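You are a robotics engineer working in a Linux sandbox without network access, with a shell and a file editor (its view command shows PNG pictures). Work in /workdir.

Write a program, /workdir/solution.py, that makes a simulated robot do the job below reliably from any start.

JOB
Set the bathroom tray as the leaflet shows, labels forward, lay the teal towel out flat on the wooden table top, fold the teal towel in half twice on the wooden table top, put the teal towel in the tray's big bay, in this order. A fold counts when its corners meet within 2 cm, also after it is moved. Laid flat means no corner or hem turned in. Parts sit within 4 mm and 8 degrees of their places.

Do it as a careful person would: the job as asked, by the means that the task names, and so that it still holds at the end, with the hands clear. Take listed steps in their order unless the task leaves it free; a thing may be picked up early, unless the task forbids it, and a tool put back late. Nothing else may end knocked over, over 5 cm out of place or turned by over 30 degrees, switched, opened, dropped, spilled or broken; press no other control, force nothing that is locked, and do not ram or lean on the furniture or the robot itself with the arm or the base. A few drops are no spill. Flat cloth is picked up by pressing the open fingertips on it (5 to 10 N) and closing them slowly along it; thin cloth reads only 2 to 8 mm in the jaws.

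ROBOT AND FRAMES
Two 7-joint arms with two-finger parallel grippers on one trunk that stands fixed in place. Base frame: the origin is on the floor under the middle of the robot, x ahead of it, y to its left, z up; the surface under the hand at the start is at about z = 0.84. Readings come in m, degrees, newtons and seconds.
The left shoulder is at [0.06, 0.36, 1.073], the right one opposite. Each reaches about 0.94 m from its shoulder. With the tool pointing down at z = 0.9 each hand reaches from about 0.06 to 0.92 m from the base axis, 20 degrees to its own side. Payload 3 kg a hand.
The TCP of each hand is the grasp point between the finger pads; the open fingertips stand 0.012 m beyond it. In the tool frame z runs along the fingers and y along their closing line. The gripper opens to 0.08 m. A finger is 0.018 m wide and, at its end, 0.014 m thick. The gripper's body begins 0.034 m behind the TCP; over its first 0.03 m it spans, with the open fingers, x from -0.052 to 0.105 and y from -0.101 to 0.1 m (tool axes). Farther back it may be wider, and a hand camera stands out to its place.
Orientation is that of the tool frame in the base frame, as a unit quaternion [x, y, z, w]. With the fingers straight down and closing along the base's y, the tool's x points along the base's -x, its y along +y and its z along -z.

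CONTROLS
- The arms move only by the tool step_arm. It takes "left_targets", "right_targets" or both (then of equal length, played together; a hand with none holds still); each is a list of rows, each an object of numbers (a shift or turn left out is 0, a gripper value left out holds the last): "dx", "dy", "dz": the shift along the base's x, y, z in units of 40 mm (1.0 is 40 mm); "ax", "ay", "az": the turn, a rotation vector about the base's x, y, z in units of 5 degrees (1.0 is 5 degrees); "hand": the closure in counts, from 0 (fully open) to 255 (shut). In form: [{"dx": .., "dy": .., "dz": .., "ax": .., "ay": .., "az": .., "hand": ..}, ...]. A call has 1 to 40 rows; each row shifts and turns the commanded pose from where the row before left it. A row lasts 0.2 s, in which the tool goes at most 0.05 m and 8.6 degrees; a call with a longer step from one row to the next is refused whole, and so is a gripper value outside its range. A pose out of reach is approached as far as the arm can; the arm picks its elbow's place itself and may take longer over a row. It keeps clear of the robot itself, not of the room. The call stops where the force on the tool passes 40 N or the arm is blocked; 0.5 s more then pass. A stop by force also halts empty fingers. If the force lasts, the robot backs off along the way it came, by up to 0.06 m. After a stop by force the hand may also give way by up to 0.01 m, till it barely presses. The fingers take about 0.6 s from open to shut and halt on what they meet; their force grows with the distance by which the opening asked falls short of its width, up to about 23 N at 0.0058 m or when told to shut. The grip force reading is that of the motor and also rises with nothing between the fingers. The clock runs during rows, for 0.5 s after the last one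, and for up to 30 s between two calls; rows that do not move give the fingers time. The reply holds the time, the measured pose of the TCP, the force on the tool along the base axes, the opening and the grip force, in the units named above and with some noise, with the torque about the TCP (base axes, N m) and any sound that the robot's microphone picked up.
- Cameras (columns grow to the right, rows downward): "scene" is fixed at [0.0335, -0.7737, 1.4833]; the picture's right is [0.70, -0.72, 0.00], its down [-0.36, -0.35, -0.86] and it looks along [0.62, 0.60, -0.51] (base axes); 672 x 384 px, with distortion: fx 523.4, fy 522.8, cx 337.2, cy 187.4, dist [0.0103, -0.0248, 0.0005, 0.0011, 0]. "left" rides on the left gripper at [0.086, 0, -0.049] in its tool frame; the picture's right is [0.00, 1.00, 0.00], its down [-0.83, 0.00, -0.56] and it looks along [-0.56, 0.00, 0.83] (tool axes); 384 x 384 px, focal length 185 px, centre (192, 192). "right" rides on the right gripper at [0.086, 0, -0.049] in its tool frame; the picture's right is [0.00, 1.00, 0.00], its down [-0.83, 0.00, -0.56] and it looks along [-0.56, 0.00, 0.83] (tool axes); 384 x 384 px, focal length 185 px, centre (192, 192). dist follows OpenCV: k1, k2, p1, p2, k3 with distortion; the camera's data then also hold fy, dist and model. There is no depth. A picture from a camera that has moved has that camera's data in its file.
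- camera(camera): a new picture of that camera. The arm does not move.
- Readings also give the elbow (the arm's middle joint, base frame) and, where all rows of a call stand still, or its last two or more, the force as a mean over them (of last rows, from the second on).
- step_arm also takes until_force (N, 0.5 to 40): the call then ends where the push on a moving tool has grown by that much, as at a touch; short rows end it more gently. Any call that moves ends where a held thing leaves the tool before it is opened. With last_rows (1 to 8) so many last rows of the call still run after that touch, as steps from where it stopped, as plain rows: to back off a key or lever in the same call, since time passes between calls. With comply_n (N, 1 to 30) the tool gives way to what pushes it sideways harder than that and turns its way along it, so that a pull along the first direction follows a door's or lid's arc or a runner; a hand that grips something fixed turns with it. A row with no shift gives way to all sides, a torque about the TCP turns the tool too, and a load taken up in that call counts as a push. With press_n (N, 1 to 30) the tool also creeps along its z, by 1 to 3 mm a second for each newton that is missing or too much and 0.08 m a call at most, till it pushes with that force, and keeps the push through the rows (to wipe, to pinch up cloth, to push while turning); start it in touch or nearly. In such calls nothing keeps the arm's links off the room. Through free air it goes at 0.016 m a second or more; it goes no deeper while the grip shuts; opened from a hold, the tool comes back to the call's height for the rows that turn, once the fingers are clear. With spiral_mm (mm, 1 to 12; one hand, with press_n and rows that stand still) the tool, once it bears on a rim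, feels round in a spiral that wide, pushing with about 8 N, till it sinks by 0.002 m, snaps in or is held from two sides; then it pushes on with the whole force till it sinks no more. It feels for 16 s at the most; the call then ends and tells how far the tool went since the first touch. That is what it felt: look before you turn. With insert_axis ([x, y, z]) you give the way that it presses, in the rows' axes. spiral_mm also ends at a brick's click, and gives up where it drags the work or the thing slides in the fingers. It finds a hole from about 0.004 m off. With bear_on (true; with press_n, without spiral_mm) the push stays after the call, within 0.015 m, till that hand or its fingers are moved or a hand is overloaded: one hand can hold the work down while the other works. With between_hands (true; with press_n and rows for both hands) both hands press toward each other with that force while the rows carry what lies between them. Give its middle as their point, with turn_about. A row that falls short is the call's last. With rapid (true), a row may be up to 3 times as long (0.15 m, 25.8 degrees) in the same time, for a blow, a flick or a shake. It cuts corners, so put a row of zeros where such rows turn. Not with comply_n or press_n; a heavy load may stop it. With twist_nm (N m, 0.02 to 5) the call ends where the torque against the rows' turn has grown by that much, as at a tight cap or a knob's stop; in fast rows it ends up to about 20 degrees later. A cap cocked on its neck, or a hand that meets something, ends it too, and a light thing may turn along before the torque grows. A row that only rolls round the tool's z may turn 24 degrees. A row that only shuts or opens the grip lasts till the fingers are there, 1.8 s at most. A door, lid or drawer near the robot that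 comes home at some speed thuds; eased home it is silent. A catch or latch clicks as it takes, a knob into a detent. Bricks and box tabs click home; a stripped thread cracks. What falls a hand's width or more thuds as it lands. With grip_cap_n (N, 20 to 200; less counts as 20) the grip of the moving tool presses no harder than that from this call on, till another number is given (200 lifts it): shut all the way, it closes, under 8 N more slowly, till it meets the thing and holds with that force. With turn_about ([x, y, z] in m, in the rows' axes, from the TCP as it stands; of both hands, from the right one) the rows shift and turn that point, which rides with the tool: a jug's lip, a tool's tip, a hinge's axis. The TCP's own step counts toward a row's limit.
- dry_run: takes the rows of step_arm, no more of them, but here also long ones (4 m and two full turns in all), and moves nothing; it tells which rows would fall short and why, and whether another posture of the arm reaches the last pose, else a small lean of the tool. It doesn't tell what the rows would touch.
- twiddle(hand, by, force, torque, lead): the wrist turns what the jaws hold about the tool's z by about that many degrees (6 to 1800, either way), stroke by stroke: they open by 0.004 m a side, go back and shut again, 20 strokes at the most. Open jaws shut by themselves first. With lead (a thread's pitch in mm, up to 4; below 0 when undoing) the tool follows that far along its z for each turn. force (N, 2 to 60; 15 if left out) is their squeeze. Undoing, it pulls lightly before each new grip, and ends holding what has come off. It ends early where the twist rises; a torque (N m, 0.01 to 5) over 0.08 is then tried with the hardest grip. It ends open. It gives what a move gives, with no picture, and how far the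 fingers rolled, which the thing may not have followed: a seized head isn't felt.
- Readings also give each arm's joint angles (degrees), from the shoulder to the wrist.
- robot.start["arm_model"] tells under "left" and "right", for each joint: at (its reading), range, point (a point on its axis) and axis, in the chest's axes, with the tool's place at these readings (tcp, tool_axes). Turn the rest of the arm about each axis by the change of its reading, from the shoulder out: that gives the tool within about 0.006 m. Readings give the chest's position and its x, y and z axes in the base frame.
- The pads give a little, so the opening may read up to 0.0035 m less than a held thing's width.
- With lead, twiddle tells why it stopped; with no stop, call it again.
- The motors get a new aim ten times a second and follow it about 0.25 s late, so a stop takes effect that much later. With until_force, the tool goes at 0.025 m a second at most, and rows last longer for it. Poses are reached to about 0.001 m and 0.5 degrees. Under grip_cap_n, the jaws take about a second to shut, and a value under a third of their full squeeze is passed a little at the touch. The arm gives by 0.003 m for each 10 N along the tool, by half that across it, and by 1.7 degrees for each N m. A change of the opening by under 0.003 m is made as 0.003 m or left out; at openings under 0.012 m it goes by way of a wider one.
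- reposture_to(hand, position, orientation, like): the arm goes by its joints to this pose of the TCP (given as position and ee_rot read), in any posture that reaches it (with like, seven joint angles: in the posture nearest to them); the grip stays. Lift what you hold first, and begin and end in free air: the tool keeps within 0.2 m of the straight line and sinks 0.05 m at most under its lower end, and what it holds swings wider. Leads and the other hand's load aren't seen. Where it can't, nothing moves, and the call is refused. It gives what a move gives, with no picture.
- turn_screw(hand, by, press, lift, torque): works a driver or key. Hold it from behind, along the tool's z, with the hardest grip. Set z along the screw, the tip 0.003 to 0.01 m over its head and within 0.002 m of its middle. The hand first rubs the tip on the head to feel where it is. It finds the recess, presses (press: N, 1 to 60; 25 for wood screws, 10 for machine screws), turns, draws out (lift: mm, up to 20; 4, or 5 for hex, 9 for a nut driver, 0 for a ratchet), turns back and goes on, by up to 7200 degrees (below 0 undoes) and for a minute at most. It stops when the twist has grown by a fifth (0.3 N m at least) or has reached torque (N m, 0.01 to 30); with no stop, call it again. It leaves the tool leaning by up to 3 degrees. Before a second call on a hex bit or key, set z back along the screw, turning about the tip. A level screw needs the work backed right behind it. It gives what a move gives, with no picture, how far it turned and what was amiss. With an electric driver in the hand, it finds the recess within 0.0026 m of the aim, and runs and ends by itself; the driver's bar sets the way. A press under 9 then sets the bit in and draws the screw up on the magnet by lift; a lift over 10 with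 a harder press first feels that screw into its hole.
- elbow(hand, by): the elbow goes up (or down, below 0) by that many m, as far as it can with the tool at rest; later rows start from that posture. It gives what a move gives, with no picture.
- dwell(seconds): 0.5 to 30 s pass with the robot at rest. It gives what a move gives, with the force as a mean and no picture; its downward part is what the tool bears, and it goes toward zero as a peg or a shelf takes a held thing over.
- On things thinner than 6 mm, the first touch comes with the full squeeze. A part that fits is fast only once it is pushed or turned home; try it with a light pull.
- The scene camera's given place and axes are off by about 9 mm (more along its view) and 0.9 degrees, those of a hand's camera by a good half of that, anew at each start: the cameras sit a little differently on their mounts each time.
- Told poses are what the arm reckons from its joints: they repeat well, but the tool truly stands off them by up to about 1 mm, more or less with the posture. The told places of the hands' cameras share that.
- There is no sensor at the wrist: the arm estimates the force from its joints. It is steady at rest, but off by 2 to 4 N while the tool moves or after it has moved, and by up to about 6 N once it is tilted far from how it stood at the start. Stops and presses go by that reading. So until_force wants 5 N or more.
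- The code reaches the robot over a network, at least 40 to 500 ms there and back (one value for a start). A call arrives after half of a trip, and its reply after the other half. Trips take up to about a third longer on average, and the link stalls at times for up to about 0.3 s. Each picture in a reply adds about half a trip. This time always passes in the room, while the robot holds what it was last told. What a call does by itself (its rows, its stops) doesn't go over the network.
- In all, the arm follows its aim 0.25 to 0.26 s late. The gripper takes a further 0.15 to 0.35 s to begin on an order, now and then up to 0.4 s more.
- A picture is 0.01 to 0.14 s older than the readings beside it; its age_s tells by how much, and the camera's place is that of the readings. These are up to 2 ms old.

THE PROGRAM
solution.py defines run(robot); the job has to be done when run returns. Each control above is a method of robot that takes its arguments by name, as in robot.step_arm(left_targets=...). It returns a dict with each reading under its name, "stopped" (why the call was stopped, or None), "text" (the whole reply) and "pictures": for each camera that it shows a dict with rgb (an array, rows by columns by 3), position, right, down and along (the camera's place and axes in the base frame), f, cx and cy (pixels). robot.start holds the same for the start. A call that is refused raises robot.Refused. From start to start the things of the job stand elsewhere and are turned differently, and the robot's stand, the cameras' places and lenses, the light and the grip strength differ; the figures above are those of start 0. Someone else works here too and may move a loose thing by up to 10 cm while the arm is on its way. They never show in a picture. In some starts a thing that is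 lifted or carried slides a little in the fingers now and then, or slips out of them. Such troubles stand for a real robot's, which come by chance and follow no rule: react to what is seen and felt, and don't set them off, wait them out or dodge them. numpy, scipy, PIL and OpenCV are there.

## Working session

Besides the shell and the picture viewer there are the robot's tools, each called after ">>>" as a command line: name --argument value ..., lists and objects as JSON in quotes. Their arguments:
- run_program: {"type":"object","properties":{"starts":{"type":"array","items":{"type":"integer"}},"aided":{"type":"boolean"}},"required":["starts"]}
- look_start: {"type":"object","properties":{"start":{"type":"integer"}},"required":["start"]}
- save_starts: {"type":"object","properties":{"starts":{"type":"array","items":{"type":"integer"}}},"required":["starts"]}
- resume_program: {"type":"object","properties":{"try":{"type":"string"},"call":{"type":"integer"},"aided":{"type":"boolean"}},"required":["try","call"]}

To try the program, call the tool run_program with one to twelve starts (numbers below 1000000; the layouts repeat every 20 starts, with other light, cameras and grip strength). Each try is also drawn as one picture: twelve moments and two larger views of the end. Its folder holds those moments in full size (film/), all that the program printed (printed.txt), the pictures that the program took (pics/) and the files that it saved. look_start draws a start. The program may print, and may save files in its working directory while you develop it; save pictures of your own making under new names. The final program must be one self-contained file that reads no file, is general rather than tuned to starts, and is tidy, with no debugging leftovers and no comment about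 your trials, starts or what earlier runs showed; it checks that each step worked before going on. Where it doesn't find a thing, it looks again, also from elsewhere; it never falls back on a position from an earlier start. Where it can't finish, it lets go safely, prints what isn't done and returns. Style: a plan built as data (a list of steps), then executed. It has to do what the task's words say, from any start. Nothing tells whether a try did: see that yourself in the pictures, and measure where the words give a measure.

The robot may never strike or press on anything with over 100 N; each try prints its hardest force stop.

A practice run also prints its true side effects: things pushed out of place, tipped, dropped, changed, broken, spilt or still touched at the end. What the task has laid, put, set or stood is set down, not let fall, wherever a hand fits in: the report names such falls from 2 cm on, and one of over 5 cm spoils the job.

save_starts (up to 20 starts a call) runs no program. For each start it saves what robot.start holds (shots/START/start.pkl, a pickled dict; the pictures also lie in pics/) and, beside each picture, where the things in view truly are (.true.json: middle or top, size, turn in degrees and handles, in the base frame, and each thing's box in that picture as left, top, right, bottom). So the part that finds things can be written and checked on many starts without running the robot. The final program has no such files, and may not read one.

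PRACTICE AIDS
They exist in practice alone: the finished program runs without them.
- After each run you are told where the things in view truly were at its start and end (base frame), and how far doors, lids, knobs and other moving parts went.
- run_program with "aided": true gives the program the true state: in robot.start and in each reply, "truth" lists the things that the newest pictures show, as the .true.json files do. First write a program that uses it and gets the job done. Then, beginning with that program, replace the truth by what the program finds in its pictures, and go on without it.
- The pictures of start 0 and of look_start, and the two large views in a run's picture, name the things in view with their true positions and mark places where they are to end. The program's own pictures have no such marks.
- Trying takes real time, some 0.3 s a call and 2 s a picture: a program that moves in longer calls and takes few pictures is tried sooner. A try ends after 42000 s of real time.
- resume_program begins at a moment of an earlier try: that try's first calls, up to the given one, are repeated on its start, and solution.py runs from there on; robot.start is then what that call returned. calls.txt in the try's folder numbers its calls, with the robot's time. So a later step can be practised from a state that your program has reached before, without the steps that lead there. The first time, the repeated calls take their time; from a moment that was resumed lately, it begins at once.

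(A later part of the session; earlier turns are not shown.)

```bash
cd /workdir; cat dev/cloth.py dev/main.py dev/room.py
```

```text
TOWEL_LENGTH, TOWEL_WIDTH = 0.412, 0.29
OUTLINE_STEP = 0.002


@dataclass
class Corner:
    """A tip of the towel's outline; its flaw tells how little it looks like a flat corner of the cloth."""
    xy: np.ndarray
    ahead: np.ndarray
    behind: np.ndarray
    index: int
    flaw: float


@dataclass(frozen=True)
class Shape:
    """How the towel should lie: its sides, the height of its outline, and by how much a side may be off."""
    length: float
    width: float
    height: float
    leeway: float


class Cloth:
    """The towel and the table round it, as one view shows them from above."""

    def __init__(self, view, chart, z):
        self.chart = chart
        teal = chart.of(view, view.colour("teal"), z)
        self.seen = np.isfinite(teal)
        self.wood = chart.of(view, view.colour("wood"), TABLE) > 0.5
        self.light = chart.of(view, view.tones[..., 2], z)
        patches = cv2.morphologyEx(np.uint8(teal > 0.5), cv2.MORPH_CLOSE, np.ones((5, 5)))
        contours = cv2.findContours(patches, cv2.RETR_EXTERNAL, cv2.CHAIN_APPROX_NONE)[0]
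        contour = max(contours, key=cv2.contourArea, default=None)
        self.area = 0.0 if contour is None else cv2.contourArea(contour) * chart.cell ** 2
        if self.area < 0.0015:
            raise Setback("the towel was not found")
        ring = ndimage.gaussian_filter1d(chart.place(contour[:, 0, ::-1]), 1.5, axis=0, mode="wrap")
        run = np.cumsum(np.linalg.norm(ring - np.roll(ring, 1, 0), axis=1))
        self.outline = np.array([np.interp(np.arange(0.0, run[-1], OUTLINE_STEP), run, axis, period=run[-1]) for axis in ring.T]).T
        self.inside = chart.mask(self.outline)

    @property
    def middle(self):
        return self.chart.xy[self.inside].mean(0)

    @property
    def is_whole(self):
        """Whether all of the outline was in sight."""
        return not np.any(ndimage.binary_dilation(self.inside, iterations=3) & ~self.seen)

    def near(self, xy, radius):
        return np.linalg.norm(self.chart.xy - xy, axis=2) < radius

    def is_bare(self, xy, radius):
        return self.wood[self.near(xy, radius)].mean() > 0.97

    def table_front(self):
        """The x of the table's front edge."""
        top = (self.wood | self.inside).sum(1) / np.maximum(self.seen.sum(1), 1)
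        return self.chart.place((np.argmax(top > 0.5), 0))[0]

    def corner_at(self, index):
        middles, ways, crook = [], [], 0.0
        for sense in (1, -1):
            side = self.outline.take(index + sense * np.arange(4, 21), 0, mode="wrap")
            middles.append(side.mean(0))
            _, spread, axes = np.linalg.svd(side - middles[-1])
            ways.append(axes[0] * np.sign(axes[0] @ (side[-1] - side[0])))
            crook += spread[1] / math.sqrt(len(side))
        tip = self.outline[index]
        angle = wrap(heading(ways[1]) - heading(ways[0]))
        if 40.0 < angle < 140.0:
            tip = middles[0] + ways[0] * np.linalg.solve(np.c_[ways[0], -ways[1]], middles[1] - middles[0])[0]
        patch = self.near(tip + 0.025 * unit(ways[0] + ways[1]), 0.013) & self.seen
        shading = self.light[patch].std() if patch.any() else 1.0
        flaw = abs(angle - 90.0) / 35 + crook / 0.004 + np.linalg.norm(tip - self.outline[index]) / 0.012 + shading / 0.12
        return Corner(tip, ways[0], ways[1], index, flaw)

    def corners(self):
        """The tips of the outline that are in sight, the likeliest corners first."""
        ahead, behind = (np.roll(self.outline, k, 0) - self.outline for k in (-12, 12))
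        bulge = np.sum(ahead[:, ::-1] * [-1, 1] * behind, 1) > 0
        sharp = np.where(bulge, -np.linalg.norm(ahead - behind, axis=1), -1.0)
        tips = np.flatnonzero((sharp == ndimage.maximum_filter1d(sharp, 25, mode="wrap")) & (sharp > -0.043))
        found = [self.corner_at(index) for index in tips if self.seen[self.near(self.outline[index], 0.008)].all()]
        return sorted(found, key=lambda corner: corner.flaw)

    def tip_pairs(self):
        """The pairs of tips, in their order round the outline, with their flaw: how little they look like the ends of a hem."""
        found = []
        for first, second in itertools.permutations(self.corners(), 2):
            run = (second.index - first.index) % len(self.outline)
            chord = np.linalg.norm(second.xy - first.xy)
            misfit = run * OUTLINE_STEP - chord + abs((TOWEL_WIDTH if chord < TOWEL_WIDTH + 0.025 else TOWEL_LENGTH) - chord)
            if run <= len(self.outline) / 2:
                found.append((first.flaw + second.flaw + misfit / 0.04, first, second))
        return sorted(found, key=lambda pair: pair[0])

    def spot_near(self, xy):
        """The nearest place that lies far enough inside the outline for both fingers to stand on the cloth."""
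        depth = ndimage.distance_transform_edt(self.inside) * self.chart.cell
        spots = self.chart.xy[depth >= min(0.03, depth.max())]
        return spots[np.argmin(np.linalg.norm(spots - xy, axis=1))]

    def quad(self):
        """The corners of a four-sided outline: near left, near right, far right and far left."""
        turn = wrap(cv2.minAreaRect(np.float32(self.outline * 1000))[2], 90.0)
        return [self.corner_at(int(np.argmax(self.outline @ towards(turn + angle)))) for angle in (135, 225, 315, 45)]

    def has_shape(self, shape):
        """Whether the outline is a rectangle of this size, with no corner or hem turned in or sticking out."""
        tips = np.array([corner.xy for corner in self.quad()])
        sides = np.sort(np.linalg.norm(tips - np.roll(tips, 1, 0), axis=1))
        bow = max(abs(depth_inside(tips, xy)) for xy in self.outline)
        error = np.abs(sides - np.repeat([shape.width, shape.length], 2)).max()
        return error < shape.leeway and bow < 0.018 and self.area > 0.9 * shape.length * shape.width

    def tip_offset(self, xy):
        """How far from this place the tip lies that was seen there; none for a tip too blunt to be told again."""
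        if np.linalg.norm(self.outline - xy, axis=1).min() > 0.02:
            raise Setback("the towel's corner is not where it should be")
        offsets = (corner.xy - xy for corner in self.corners())
        return next((offset for offset in offsets if np.linalg.norm(offset) < 0.015), np.zeros(2))

    def hem_offset(self, xy, inward):
        """How far inward of this place the outline passes."""
        along, aside = ((self.outline - xy) @ np.c_[inward, left_of(inward)]).T
        near = along[(np.abs(aside) < 0.012) & (np.abs(along) < 0.03)]
        if not len(near):
            raise Setback("the towel's hem is not where it should be")
        return near.min()


LEAFLET_ORDER = (ORANGE, GREEN, PINK, DISH, SOAP, MUG, COVER)


@dataclass
class Step:
    """A step of the job: how it is done, whether its result holds, and how the hands come free after a setback."""
    name: str
    do: Callable
    holds: Callable
    recover: Callable
    tries: int


def make_plan(setter, folder):
    return [
        Step("find the tray and its parts", setter.survey, setter.knows_all, setter.let_go, 4),
        *(Step(f"set the {part.name}", partial(setter.set, part), partial(setter.is_seated, part), setter.recover, 5) for part in LEAFLET_ORDER),
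        Step("check the tray", partial(setter.check, LEAFLET_ORDER), lambda: setter.checked, setter.recover, 4),
        Step("lay the towel flat", folder.lay_flat, folder.lies_flat, folder.let_go, 8),
        Step("fold the towel once", folder.fold_once, partial(folder.lies, STRIP), folder.let_go, 5),
        Step("fold the towel again", folder.fold_twice, partial(folder.lies, PACKET), folder.let_go, 5),
        Step("put the towel in the bay", folder.stow, folder.lies_stowed, folder.let_go, 5),
    ]


def execute(plan):
    """Does the steps in order and returns those that are left undone.

    After a setback it goes on from the last step whose result still holds."""
    index, shaken = 0, False
    while index < len(plan):
        try:
            if shaken:
                plan[index].recover()
                index, shaken = next((k + 1 for k in range(index, -1, -1) if plan[k].holds()), 0), False
                continue
            plan[index].do()
            if not plan[index].holds():
                raise Setback("it did not come out right")
            print(f"done: {plan[index].name}")
            index += 1
        except Setback as setback:
            print(f"setback: {plan[index].name}: {setback}")
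            plan[index].tries -= 1
            shaken = True
            if plan[index].tries <= 0:
                break
    return plan[index:]


def run(robot):
    arms = Arms(robot)
    eyes = Eyes(arms)
    setter = TraySetter(arms, eyes)
    undone = execute(make_plan(setter, TowelFolder(arms, eyes, setter)))
    for finish in (*(step.recover for step in undone[:1]), setter.park):
        try:
            finish()
        except Setback as setback:
            print(f"setback while clearing the hands: {setback}")
    print("not done: " + ", ".join(step.name for step in undone) if undone else "the job is done")


def shell(x, y, up, spacing):
    """Points on the faces of a box, in the tool frame; up counts from the TCP toward the wrist."""
    ticks = [np.linspace(a, b, math.ceil((b - a) / spacing) + 1) for a, b in (x, y, up)]
    grid = np.stack(np.meshgrid(*ticks, indexing="ij"), -1)
    face = np.ones(grid.shape[:3], bool)
    face[1:-1, 1:-1, 1:-1] = False
    return grid[face] * [1, 1, -1]


HAND_BODY = np.vstack([
    shell((-0.021, 0.021), (-0.103, 0.103), (0.034, 0.055), 0.016),
    shell((-0.027, 0.027), (-0.103, 0.103), (0.065, 0.085), 0.016),
    shell((-0.033, 0.033), (-0.103, 0.103), (0.10, 0.18), 0.018),
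    shell((-0.052, -0.03), (-0.02, 0.02), (0.038, 0.056), 0.014),
    shell((0.03, 0.11), (-0.018, 0.018), (0.045, 0.09), 0.016),
    solid(*((disc(0.039 if up < 0.12 else 0.046, 16), -up) for up in np.arange(0.07, 0.21, 0.015)))])


def hand_points(*openings):
    """Points on the hand with its fingers at these openings, in the tool frame."""
    finger = np.vstack([shell((-0.009, 0.009), (0.0, 0.014), (-FINGERTIP, 0.008), 0.007),
                        shell((-0.011, 0.011), (0.006, 0.026), (0.018, 0.034), 0.011)])
    return np.vstack([HAND_BODY] + [(finger + [0.0, opening / 2, 0.0]) * [1, side, 1] for opening in openings for side in (1, -1)])


def block(place, size, rounding=0.0):
    """An upright prism with rounded corners that stands at this place."""
    return np.array([place[0], place[1], place[2] + size[2] / 2, *towards(place[3]), *np.divide(size, 2), rounding])


def clearance(points, blocks):
    """The least distance of the points from the blocks, up to 0.02 m."""
    least, low, high = 0.02, points.min(0), points.max(0)
    for x, y, z, cos, sin, half_x, half_y, half_z, rounding in blocks:
        span = np.array([abs(cos) * half_x + abs(sin) * half_y, abs(sin) * half_x + abs(cos) * half_y, half_z]) + least
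        if np.any(low > (x, y, z) + span) or np.any(high < (x, y, z) - span):
            continue
        dx, dy, dz = (points - (x, y, z)).T
        over_x = np.maximum(np.abs(cos * dx + sin * dy) - half_x + rounding, 0.0)
        over_y = np.maximum(np.abs(cos * dy - sin * dx) - half_y + rounding, 0.0)
        beside = np.maximum(np.hypot(over_x, over_y) - rounding, 0.0)
        least = min(least, np.hypot(beside, np.maximum(np.abs(dz) - half_z, 0.0)).min())
    return least


def pose_clearance(p, points, blocks):
    return clearance(p[:3] + points @ tool_axes(p).T, blocks)


def reachable(hand, p):
    if wrist_distance(hand, p) > WRIST_REACH + 0.003:
        return False
    bend, turn = wrist_angles(hand, p)
    return bend >= 12.0 and -200.0 <= turn <= 116.0


def leg_is_free(hand, a, b, points, blocks, margin):
    stops = math.ceil(np.linalg.norm((b - a)[:3]) / 0.015 + np.linalg.norm((b - a)[3:]) / 9.0)
    return all(wrist_distance(hand, p) <= WRIST_REACH + 0.008 and pose_clearance(p, points, blocks) >= margin
               for p in np.linspace(a, b, stops + 1)[1:])


def bends(start, goal, load, blocks, stops):
    """The stops on the shortest level way on which the load, given by points about its place, keeps clear."""
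    nodes = np.vstack([start, stops, goal])
    lengths = np.zeros((len(nodes), len(nodes)))
    for (i, a), (j, b) in itertools.combinations(enumerate(nodes), 2):
        length = np.linalg.norm(b - a)
        line = np.c_[np.linspace(a, b, math.ceil(length / 0.01) + 1), np.zeros(math.ceil(length / 0.01) + 1)]
        room = clearance((line[:, None] + load).reshape(-1, 3), blocks)
        lengths[i, j] = (room >= 0.0045) * (length + 0.02 + 10.0 * max(0.012 - room, 0.0))
    before = csgraph.dijkstra(lengths, directed=False, indices=0, return_predecessors=True)[1]
    way, node = [], before[-1]
    while node > 0:
        way, node = [nodes[node]] + way, before[node]
    return way


def route(hand, start, goal, points, blocks, load=None, stops=None):
    """The poses of the lowest free way from start to goal, or None. A load is carried round things by way of the stops."""
    margin = 0.009 if load is None else 0.004
    ends = [min(margin, pose_clearance(p, points, blocks) - 0.001) for p in (start, goal)]
    for level in np.arange(min(start[2], goal[2]), max(start[2], goal[2], 1.12) + 0.02, 0.02):
        first, last = (shifted(p, dz=max(level - p[2], 0.0)) for p in (start, goal))
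        ways = [[]]
        if load is not None:
            ways = [bends(first[:2], last[:2], load + [0.0, 0.0, level], blocks, stops)]
            ways += sorted(stops[:, None], key=lambda way: np.linalg.norm(way - [start[:2], goal[:2]], axis=1).sum())[:10]
        for way in ways:
            middle = [np.r_[xy, level, between[3:]] for xy, between in zip(way, np.linspace(first, last, len(way) + 2)[1:])]
            path = [start, first, *middle, last, goal]
            margins = [ends[0], *[max(min(ends), 0.003)] * (len(middle) + 1), ends[1]]
            if all(leg_is_free(hand, a, b, points, blocks, least) for a, b, least in zip(path, path[1:], margins)):
                return [b for a, b in zip(path, path[1:]) if np.any(a != b)] or [goal]
    return None


# Place and size in the tray's frame: its walls and its strip.
TRAY_BLOCKS = (((-0.136, 0.0, 0.0), (0.008, 0.30, TRAY_RIM)), ((0.136, 0.0, 0.0), (0.008, 0.30, TRAY_RIM)),
               ((0.0, -0.146, 0.0), (0.28, 0.008, TRAY_RIM)), ((0.0, 0.101, 0.0), (0.28, 0.098, TRAY_RIM)))
# What the hands keep out of beside the tray: the scale's pan, its body, the tub and the laundry in it.
KEEP_OUT = (((0.264, 0.269, 0.206), (0.324, 0.334, 0.02), 0.0), ((0.264, 0.269, 0.19), (0.29, 0.30, 0.02), 0.0),
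            ((0.261, 0.27, 0.0), (0.24, 0.21, 0.16), 0.01),
            ((-0.046, 0.301, 0.0), (0.27, 0.22, 0.098), 0.01), ((-0.04, 0.31, 0.0), (0.2, 0.16, 0.14), 0.05))
```

```bash
cd /workdir; cat dev/full.py dev/dbgw.py dev/e28.py dev/mk.sh dev/ts.sh dev/st.py
```

```text
def print(*a): log('>>',*a)
_si=Setback.__init__
def _sinit(s,*a):
    _si(s,*a); log('   RAISE',[f.name+':%d'%f.lineno for f in traceback.extract_stack()[-6:-1] if f.name!='g'])
Setback.__init__=_sinit
wrapm(TraySetter,'check',lambda s,r,p: log('CHECK t%.0f/%.0f'%(s.arms.now['time'],time.time()-_t0),*[terr(p,s.seat(p)) for p in PARTS]))
for _c in (TraySetter,TowelFolder): wrapm(_c,'let_go',None,lambda s: (log('   at',*[np.round(s.arms.pose(h)*[1e3,1e3,1e3,1,1,1]).astype(int) for h in HANDS],*[s.arms.width(h) for h in HANDS]),snap(s.arms,'fail')))
_mp=make_plan
def make_plan(*a):
    P=_mp(*a)
    for s in P[-4:]: s.tries=3
    return P
_c2=Arms.call
def _limit(s,c,**k):
    if time.time()-_t0>5400 and not MOCK: raise RuntimeError('real time is up')
    return _c2(s,c,**k)
Arms.call=_limit
_run=run
def run(robot):
    for t in robot.start.get('truth') or []: TR[t['name']]=t
    try: _run(robot)
    except Exception:
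        log(traceback.format_exc())
        if MOCK: raise
    log('END real %.0f'%(time.time()-_t0))
def tw(s,tag):
    t=TR.get('teal towel'); a=s.arms
    log(' p%d'%NP[0],tag,'t%.0f'%a.now['time'],*([' '.join(mm(c) for c in t['own_corners']),t['lies_open']] if t else []))
def _after_look(s,r,*a,**k):
    a_=s.cloth().area; c=s.cloth(FLAT if a_>.075 else STRIP if a_>.048 else PACKET); Q=np.array([q.xy for q in c.quad()]); tw(s,'look')
    log('    quad',' '.join(mm(q) for q in Q),'sides',mm(np.linalg.norm(Q-np.roll(Q,-1,0),axis=1)),'bow %.0f area %.0f'%(1e3*max(abs(depth_inside(Q,xy)) for xy in c.outline),1e4*c.area),c.is_whole,'front %.3f side %.3f'%(s.front,s.side))
wrapm(TowelFolder,'look',_after_look)
wrapm(Cloth,'tip_offset',lambda s,r,xy: log('  p%d tip'%NP[0],mm(r),'true'+mm(min(xy+r-np.array(TR['teal towel']['own_corners'])[:,:2],key=np.linalg.norm)) if 'teal towel' in TR else ''))
wrapm(Cloth,'hem_offset',lambda s,r,xy,i: log('  p%d hem'%NP[0],mm(xy),'shift %.0f'%(1e3*r)))
wrapm(TowelFolder,'check_held',None,lambda s,hs,*a: log('  held',*[s.arms.width(h) for h in hs],traceback.extract_stack()[-3].name,'t%.0f'%s.arms.now['time']))
for _n in ('drag_open','take_corner','hang_and_lay','tow','trail','fold_once','fold_twice','stow','let_go'): wrapm(TowelFolder,_n,None,lambda s,*a,_n=_n: log(_n.upper()))
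wrapm(Arms,'touch',lambda s,r,p,f,**k: f==7 and log('  stretch',r,np.linalg.norm(s.pose('left')[:2]-s.pose('right')[:2])))
MOCK='m_start' in os.getcwd()
if MOCK:
    def _poly(kind,least=0.0045):
        def f(s,*a):
            r=s.arms.robot; r.front=x=s.setter.tray[0]-.185; y=s.side-.036; r.least=least
            R=lambda x0,x1,y0,y1:[(x0,y0),(x0,y1),(x1,y1),(x1,y0)]; b=s.setter.tray[:2]+(0,-.046)
            r.poly={'heap':[(x+.02,y-.18),(x+.2,y-.375),(x+.3,y-.28),(x+.27,y-.16),(x+.12,y-.09)],'drag':R(x-.07,min(x+.34,.62 if x<.3 else .7),y-.01,y-.3),'flat':R(x+.03,x+.32,y,y-.412),'strip':R(x+.175,x+.32,y,y-.412),'packet':R(x+.175,x+.32,y-.202,y-.412),'bay':R(b[0]-.105,b[0]+.105,b[1]+.072,b[1]-.072)}[kind]
        return f
    wrapm(TowelFolder,'lay_flat',None,_poly('heap')); wrapm(TowelFolder,'drag_open',None,_poly('drag')); wrapm(TowelFolder,'hang_and_lay',None,_poly('flat'))
    wrapm(TowelFolder,'pinch',None,lambda s,*a: (k:={'fold_once':('strip',.005),'fold_twice':('packet',.009),'stow':('bay',.014)}.get(next((f.name for f in traceback.extract_stack() if f.name in ('fold_once','fold_twice','stow')),''))) and _poly(*k)(s))
wrapm(TowelFolder,'pinch',None,lambda s,P,*a: log('  pinch',*[np.round(p.pose*[1e3,1e3,1e3,1,1,1]).astype(int) for p in P.values()]))
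wrapm(TowelFolder,'take',None,lambda s,g: log('TAKE','top' if g.pinches['left'].doubt else 'short' if g.short else 'long',*[mm(t) for t in g.tips.values()]))
exec(open('/workdir/dev/e24.py').read().split('@guarded')[0])
@guarded
def run(a):
    E,T,W=restore(a); log('CHECK'); VAR=eval(open('/workdir/dev/var.py').read()); globals().update(VAR)
    W.view=E.look('right')
    log([s.name for s in execute(make_plan(T,W)[-4:-1])])
    if time.time()-_t0<2400: log([s.name for s in execute(make_plan(T,W)[-4:-3])])
#!/bin/bash
cd /workdir; cat dev/core.py dev/see.py dev/find.py dev/room.py dev/tray.py ${X:-} dev/dbg.py dev/dbgt.py "$@" > solution.py; python3 -m py_compile solution.py && wc -l solution.py
#!/bin/bash
# ts.sh run start: terse towel log
W=150 /workdir/dev/tl.sh $1 $2 1 300 | grep -vE "carry t|TRANSFER|took|inhand|landed|RAISE|  pinch \[|^CHECK$|>> done|^ +at " | sed -E 's/ +quad .* sides/ sides/; s/ True *$//; s/ pinch t[0-9]+//; s/p[0-9]+ corner (l|r)[a-z]+/\1/; s/flaw //; s/ +/ /g; s/>> setback: [^:]*:/!!/' | tr '\n' '|' | sed -E 's/\|([A-Z_]{3,})\|/\n\1/g'; echo
import re,glob,sys,numpy as np
for f in sorted(sum([glob.glob('/workdir/runs/0%s*/log.txt'%a) for a in sys.argv[1:]],[])):
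    st=None; last=None; ws=[]; hem=""
    for l in open(f):
        if l.strip().isupper() and l[0]!=' ' and len(l.split())==1: st=l.strip(); ws=[]; hem=''
        elif l.startswith('  held'): ws.append(l.split()[1])
        elif ' hem ' in l: hem=l.split()[-1]
        elif ' look t' in l:
            C=[[int(x) for x in m.split()] for m in re.findall(r'\(([-\d ]+)\)',l)]
            if len(C)!=4: continue
            C=np.array([c+[843]*(3-len(c)) for c in C],float)
            if st in('FOLD_TWICE','STOW') and last is not None and ws:
                if st=='FOLD_TWICE':
                    L=np.argsort(-last[:,1]); a,b=sorted(L[:2],key=lambda k:last[k,2]); c,d=sorted(L[2:],key=lambda k:last[k,2]); O=[c,d,b,a]; pre='%3d %3d'%tuple((last[b]-last[a])[[1,0]]*[-1,1])
                def rel(C):
                    u=np.array([0,-1.]) if st=='FOLD_TWICE' or C is last else np.array([1.,0]); v=np.array([-u[1],u[0]]); D=C[O]-C[O[0]]
                    return 'u %3d %3d %3d v %3d %3d %3d z %2d'%(*(D[1:,:2]@u),*(D[1:,:2]@v),D[:,2].max())+' max %2d'%max(np.linalg.norm((p-q)[:2]) for p in C for q in C)
                print(f.split('/')[-2][1:].replace('_start',':'),st[:4],ws[0],ws[-1],hem,'|',pre if st=='FOLD_TWICE' else '','|',rel(C))
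            last=C; st=None
```

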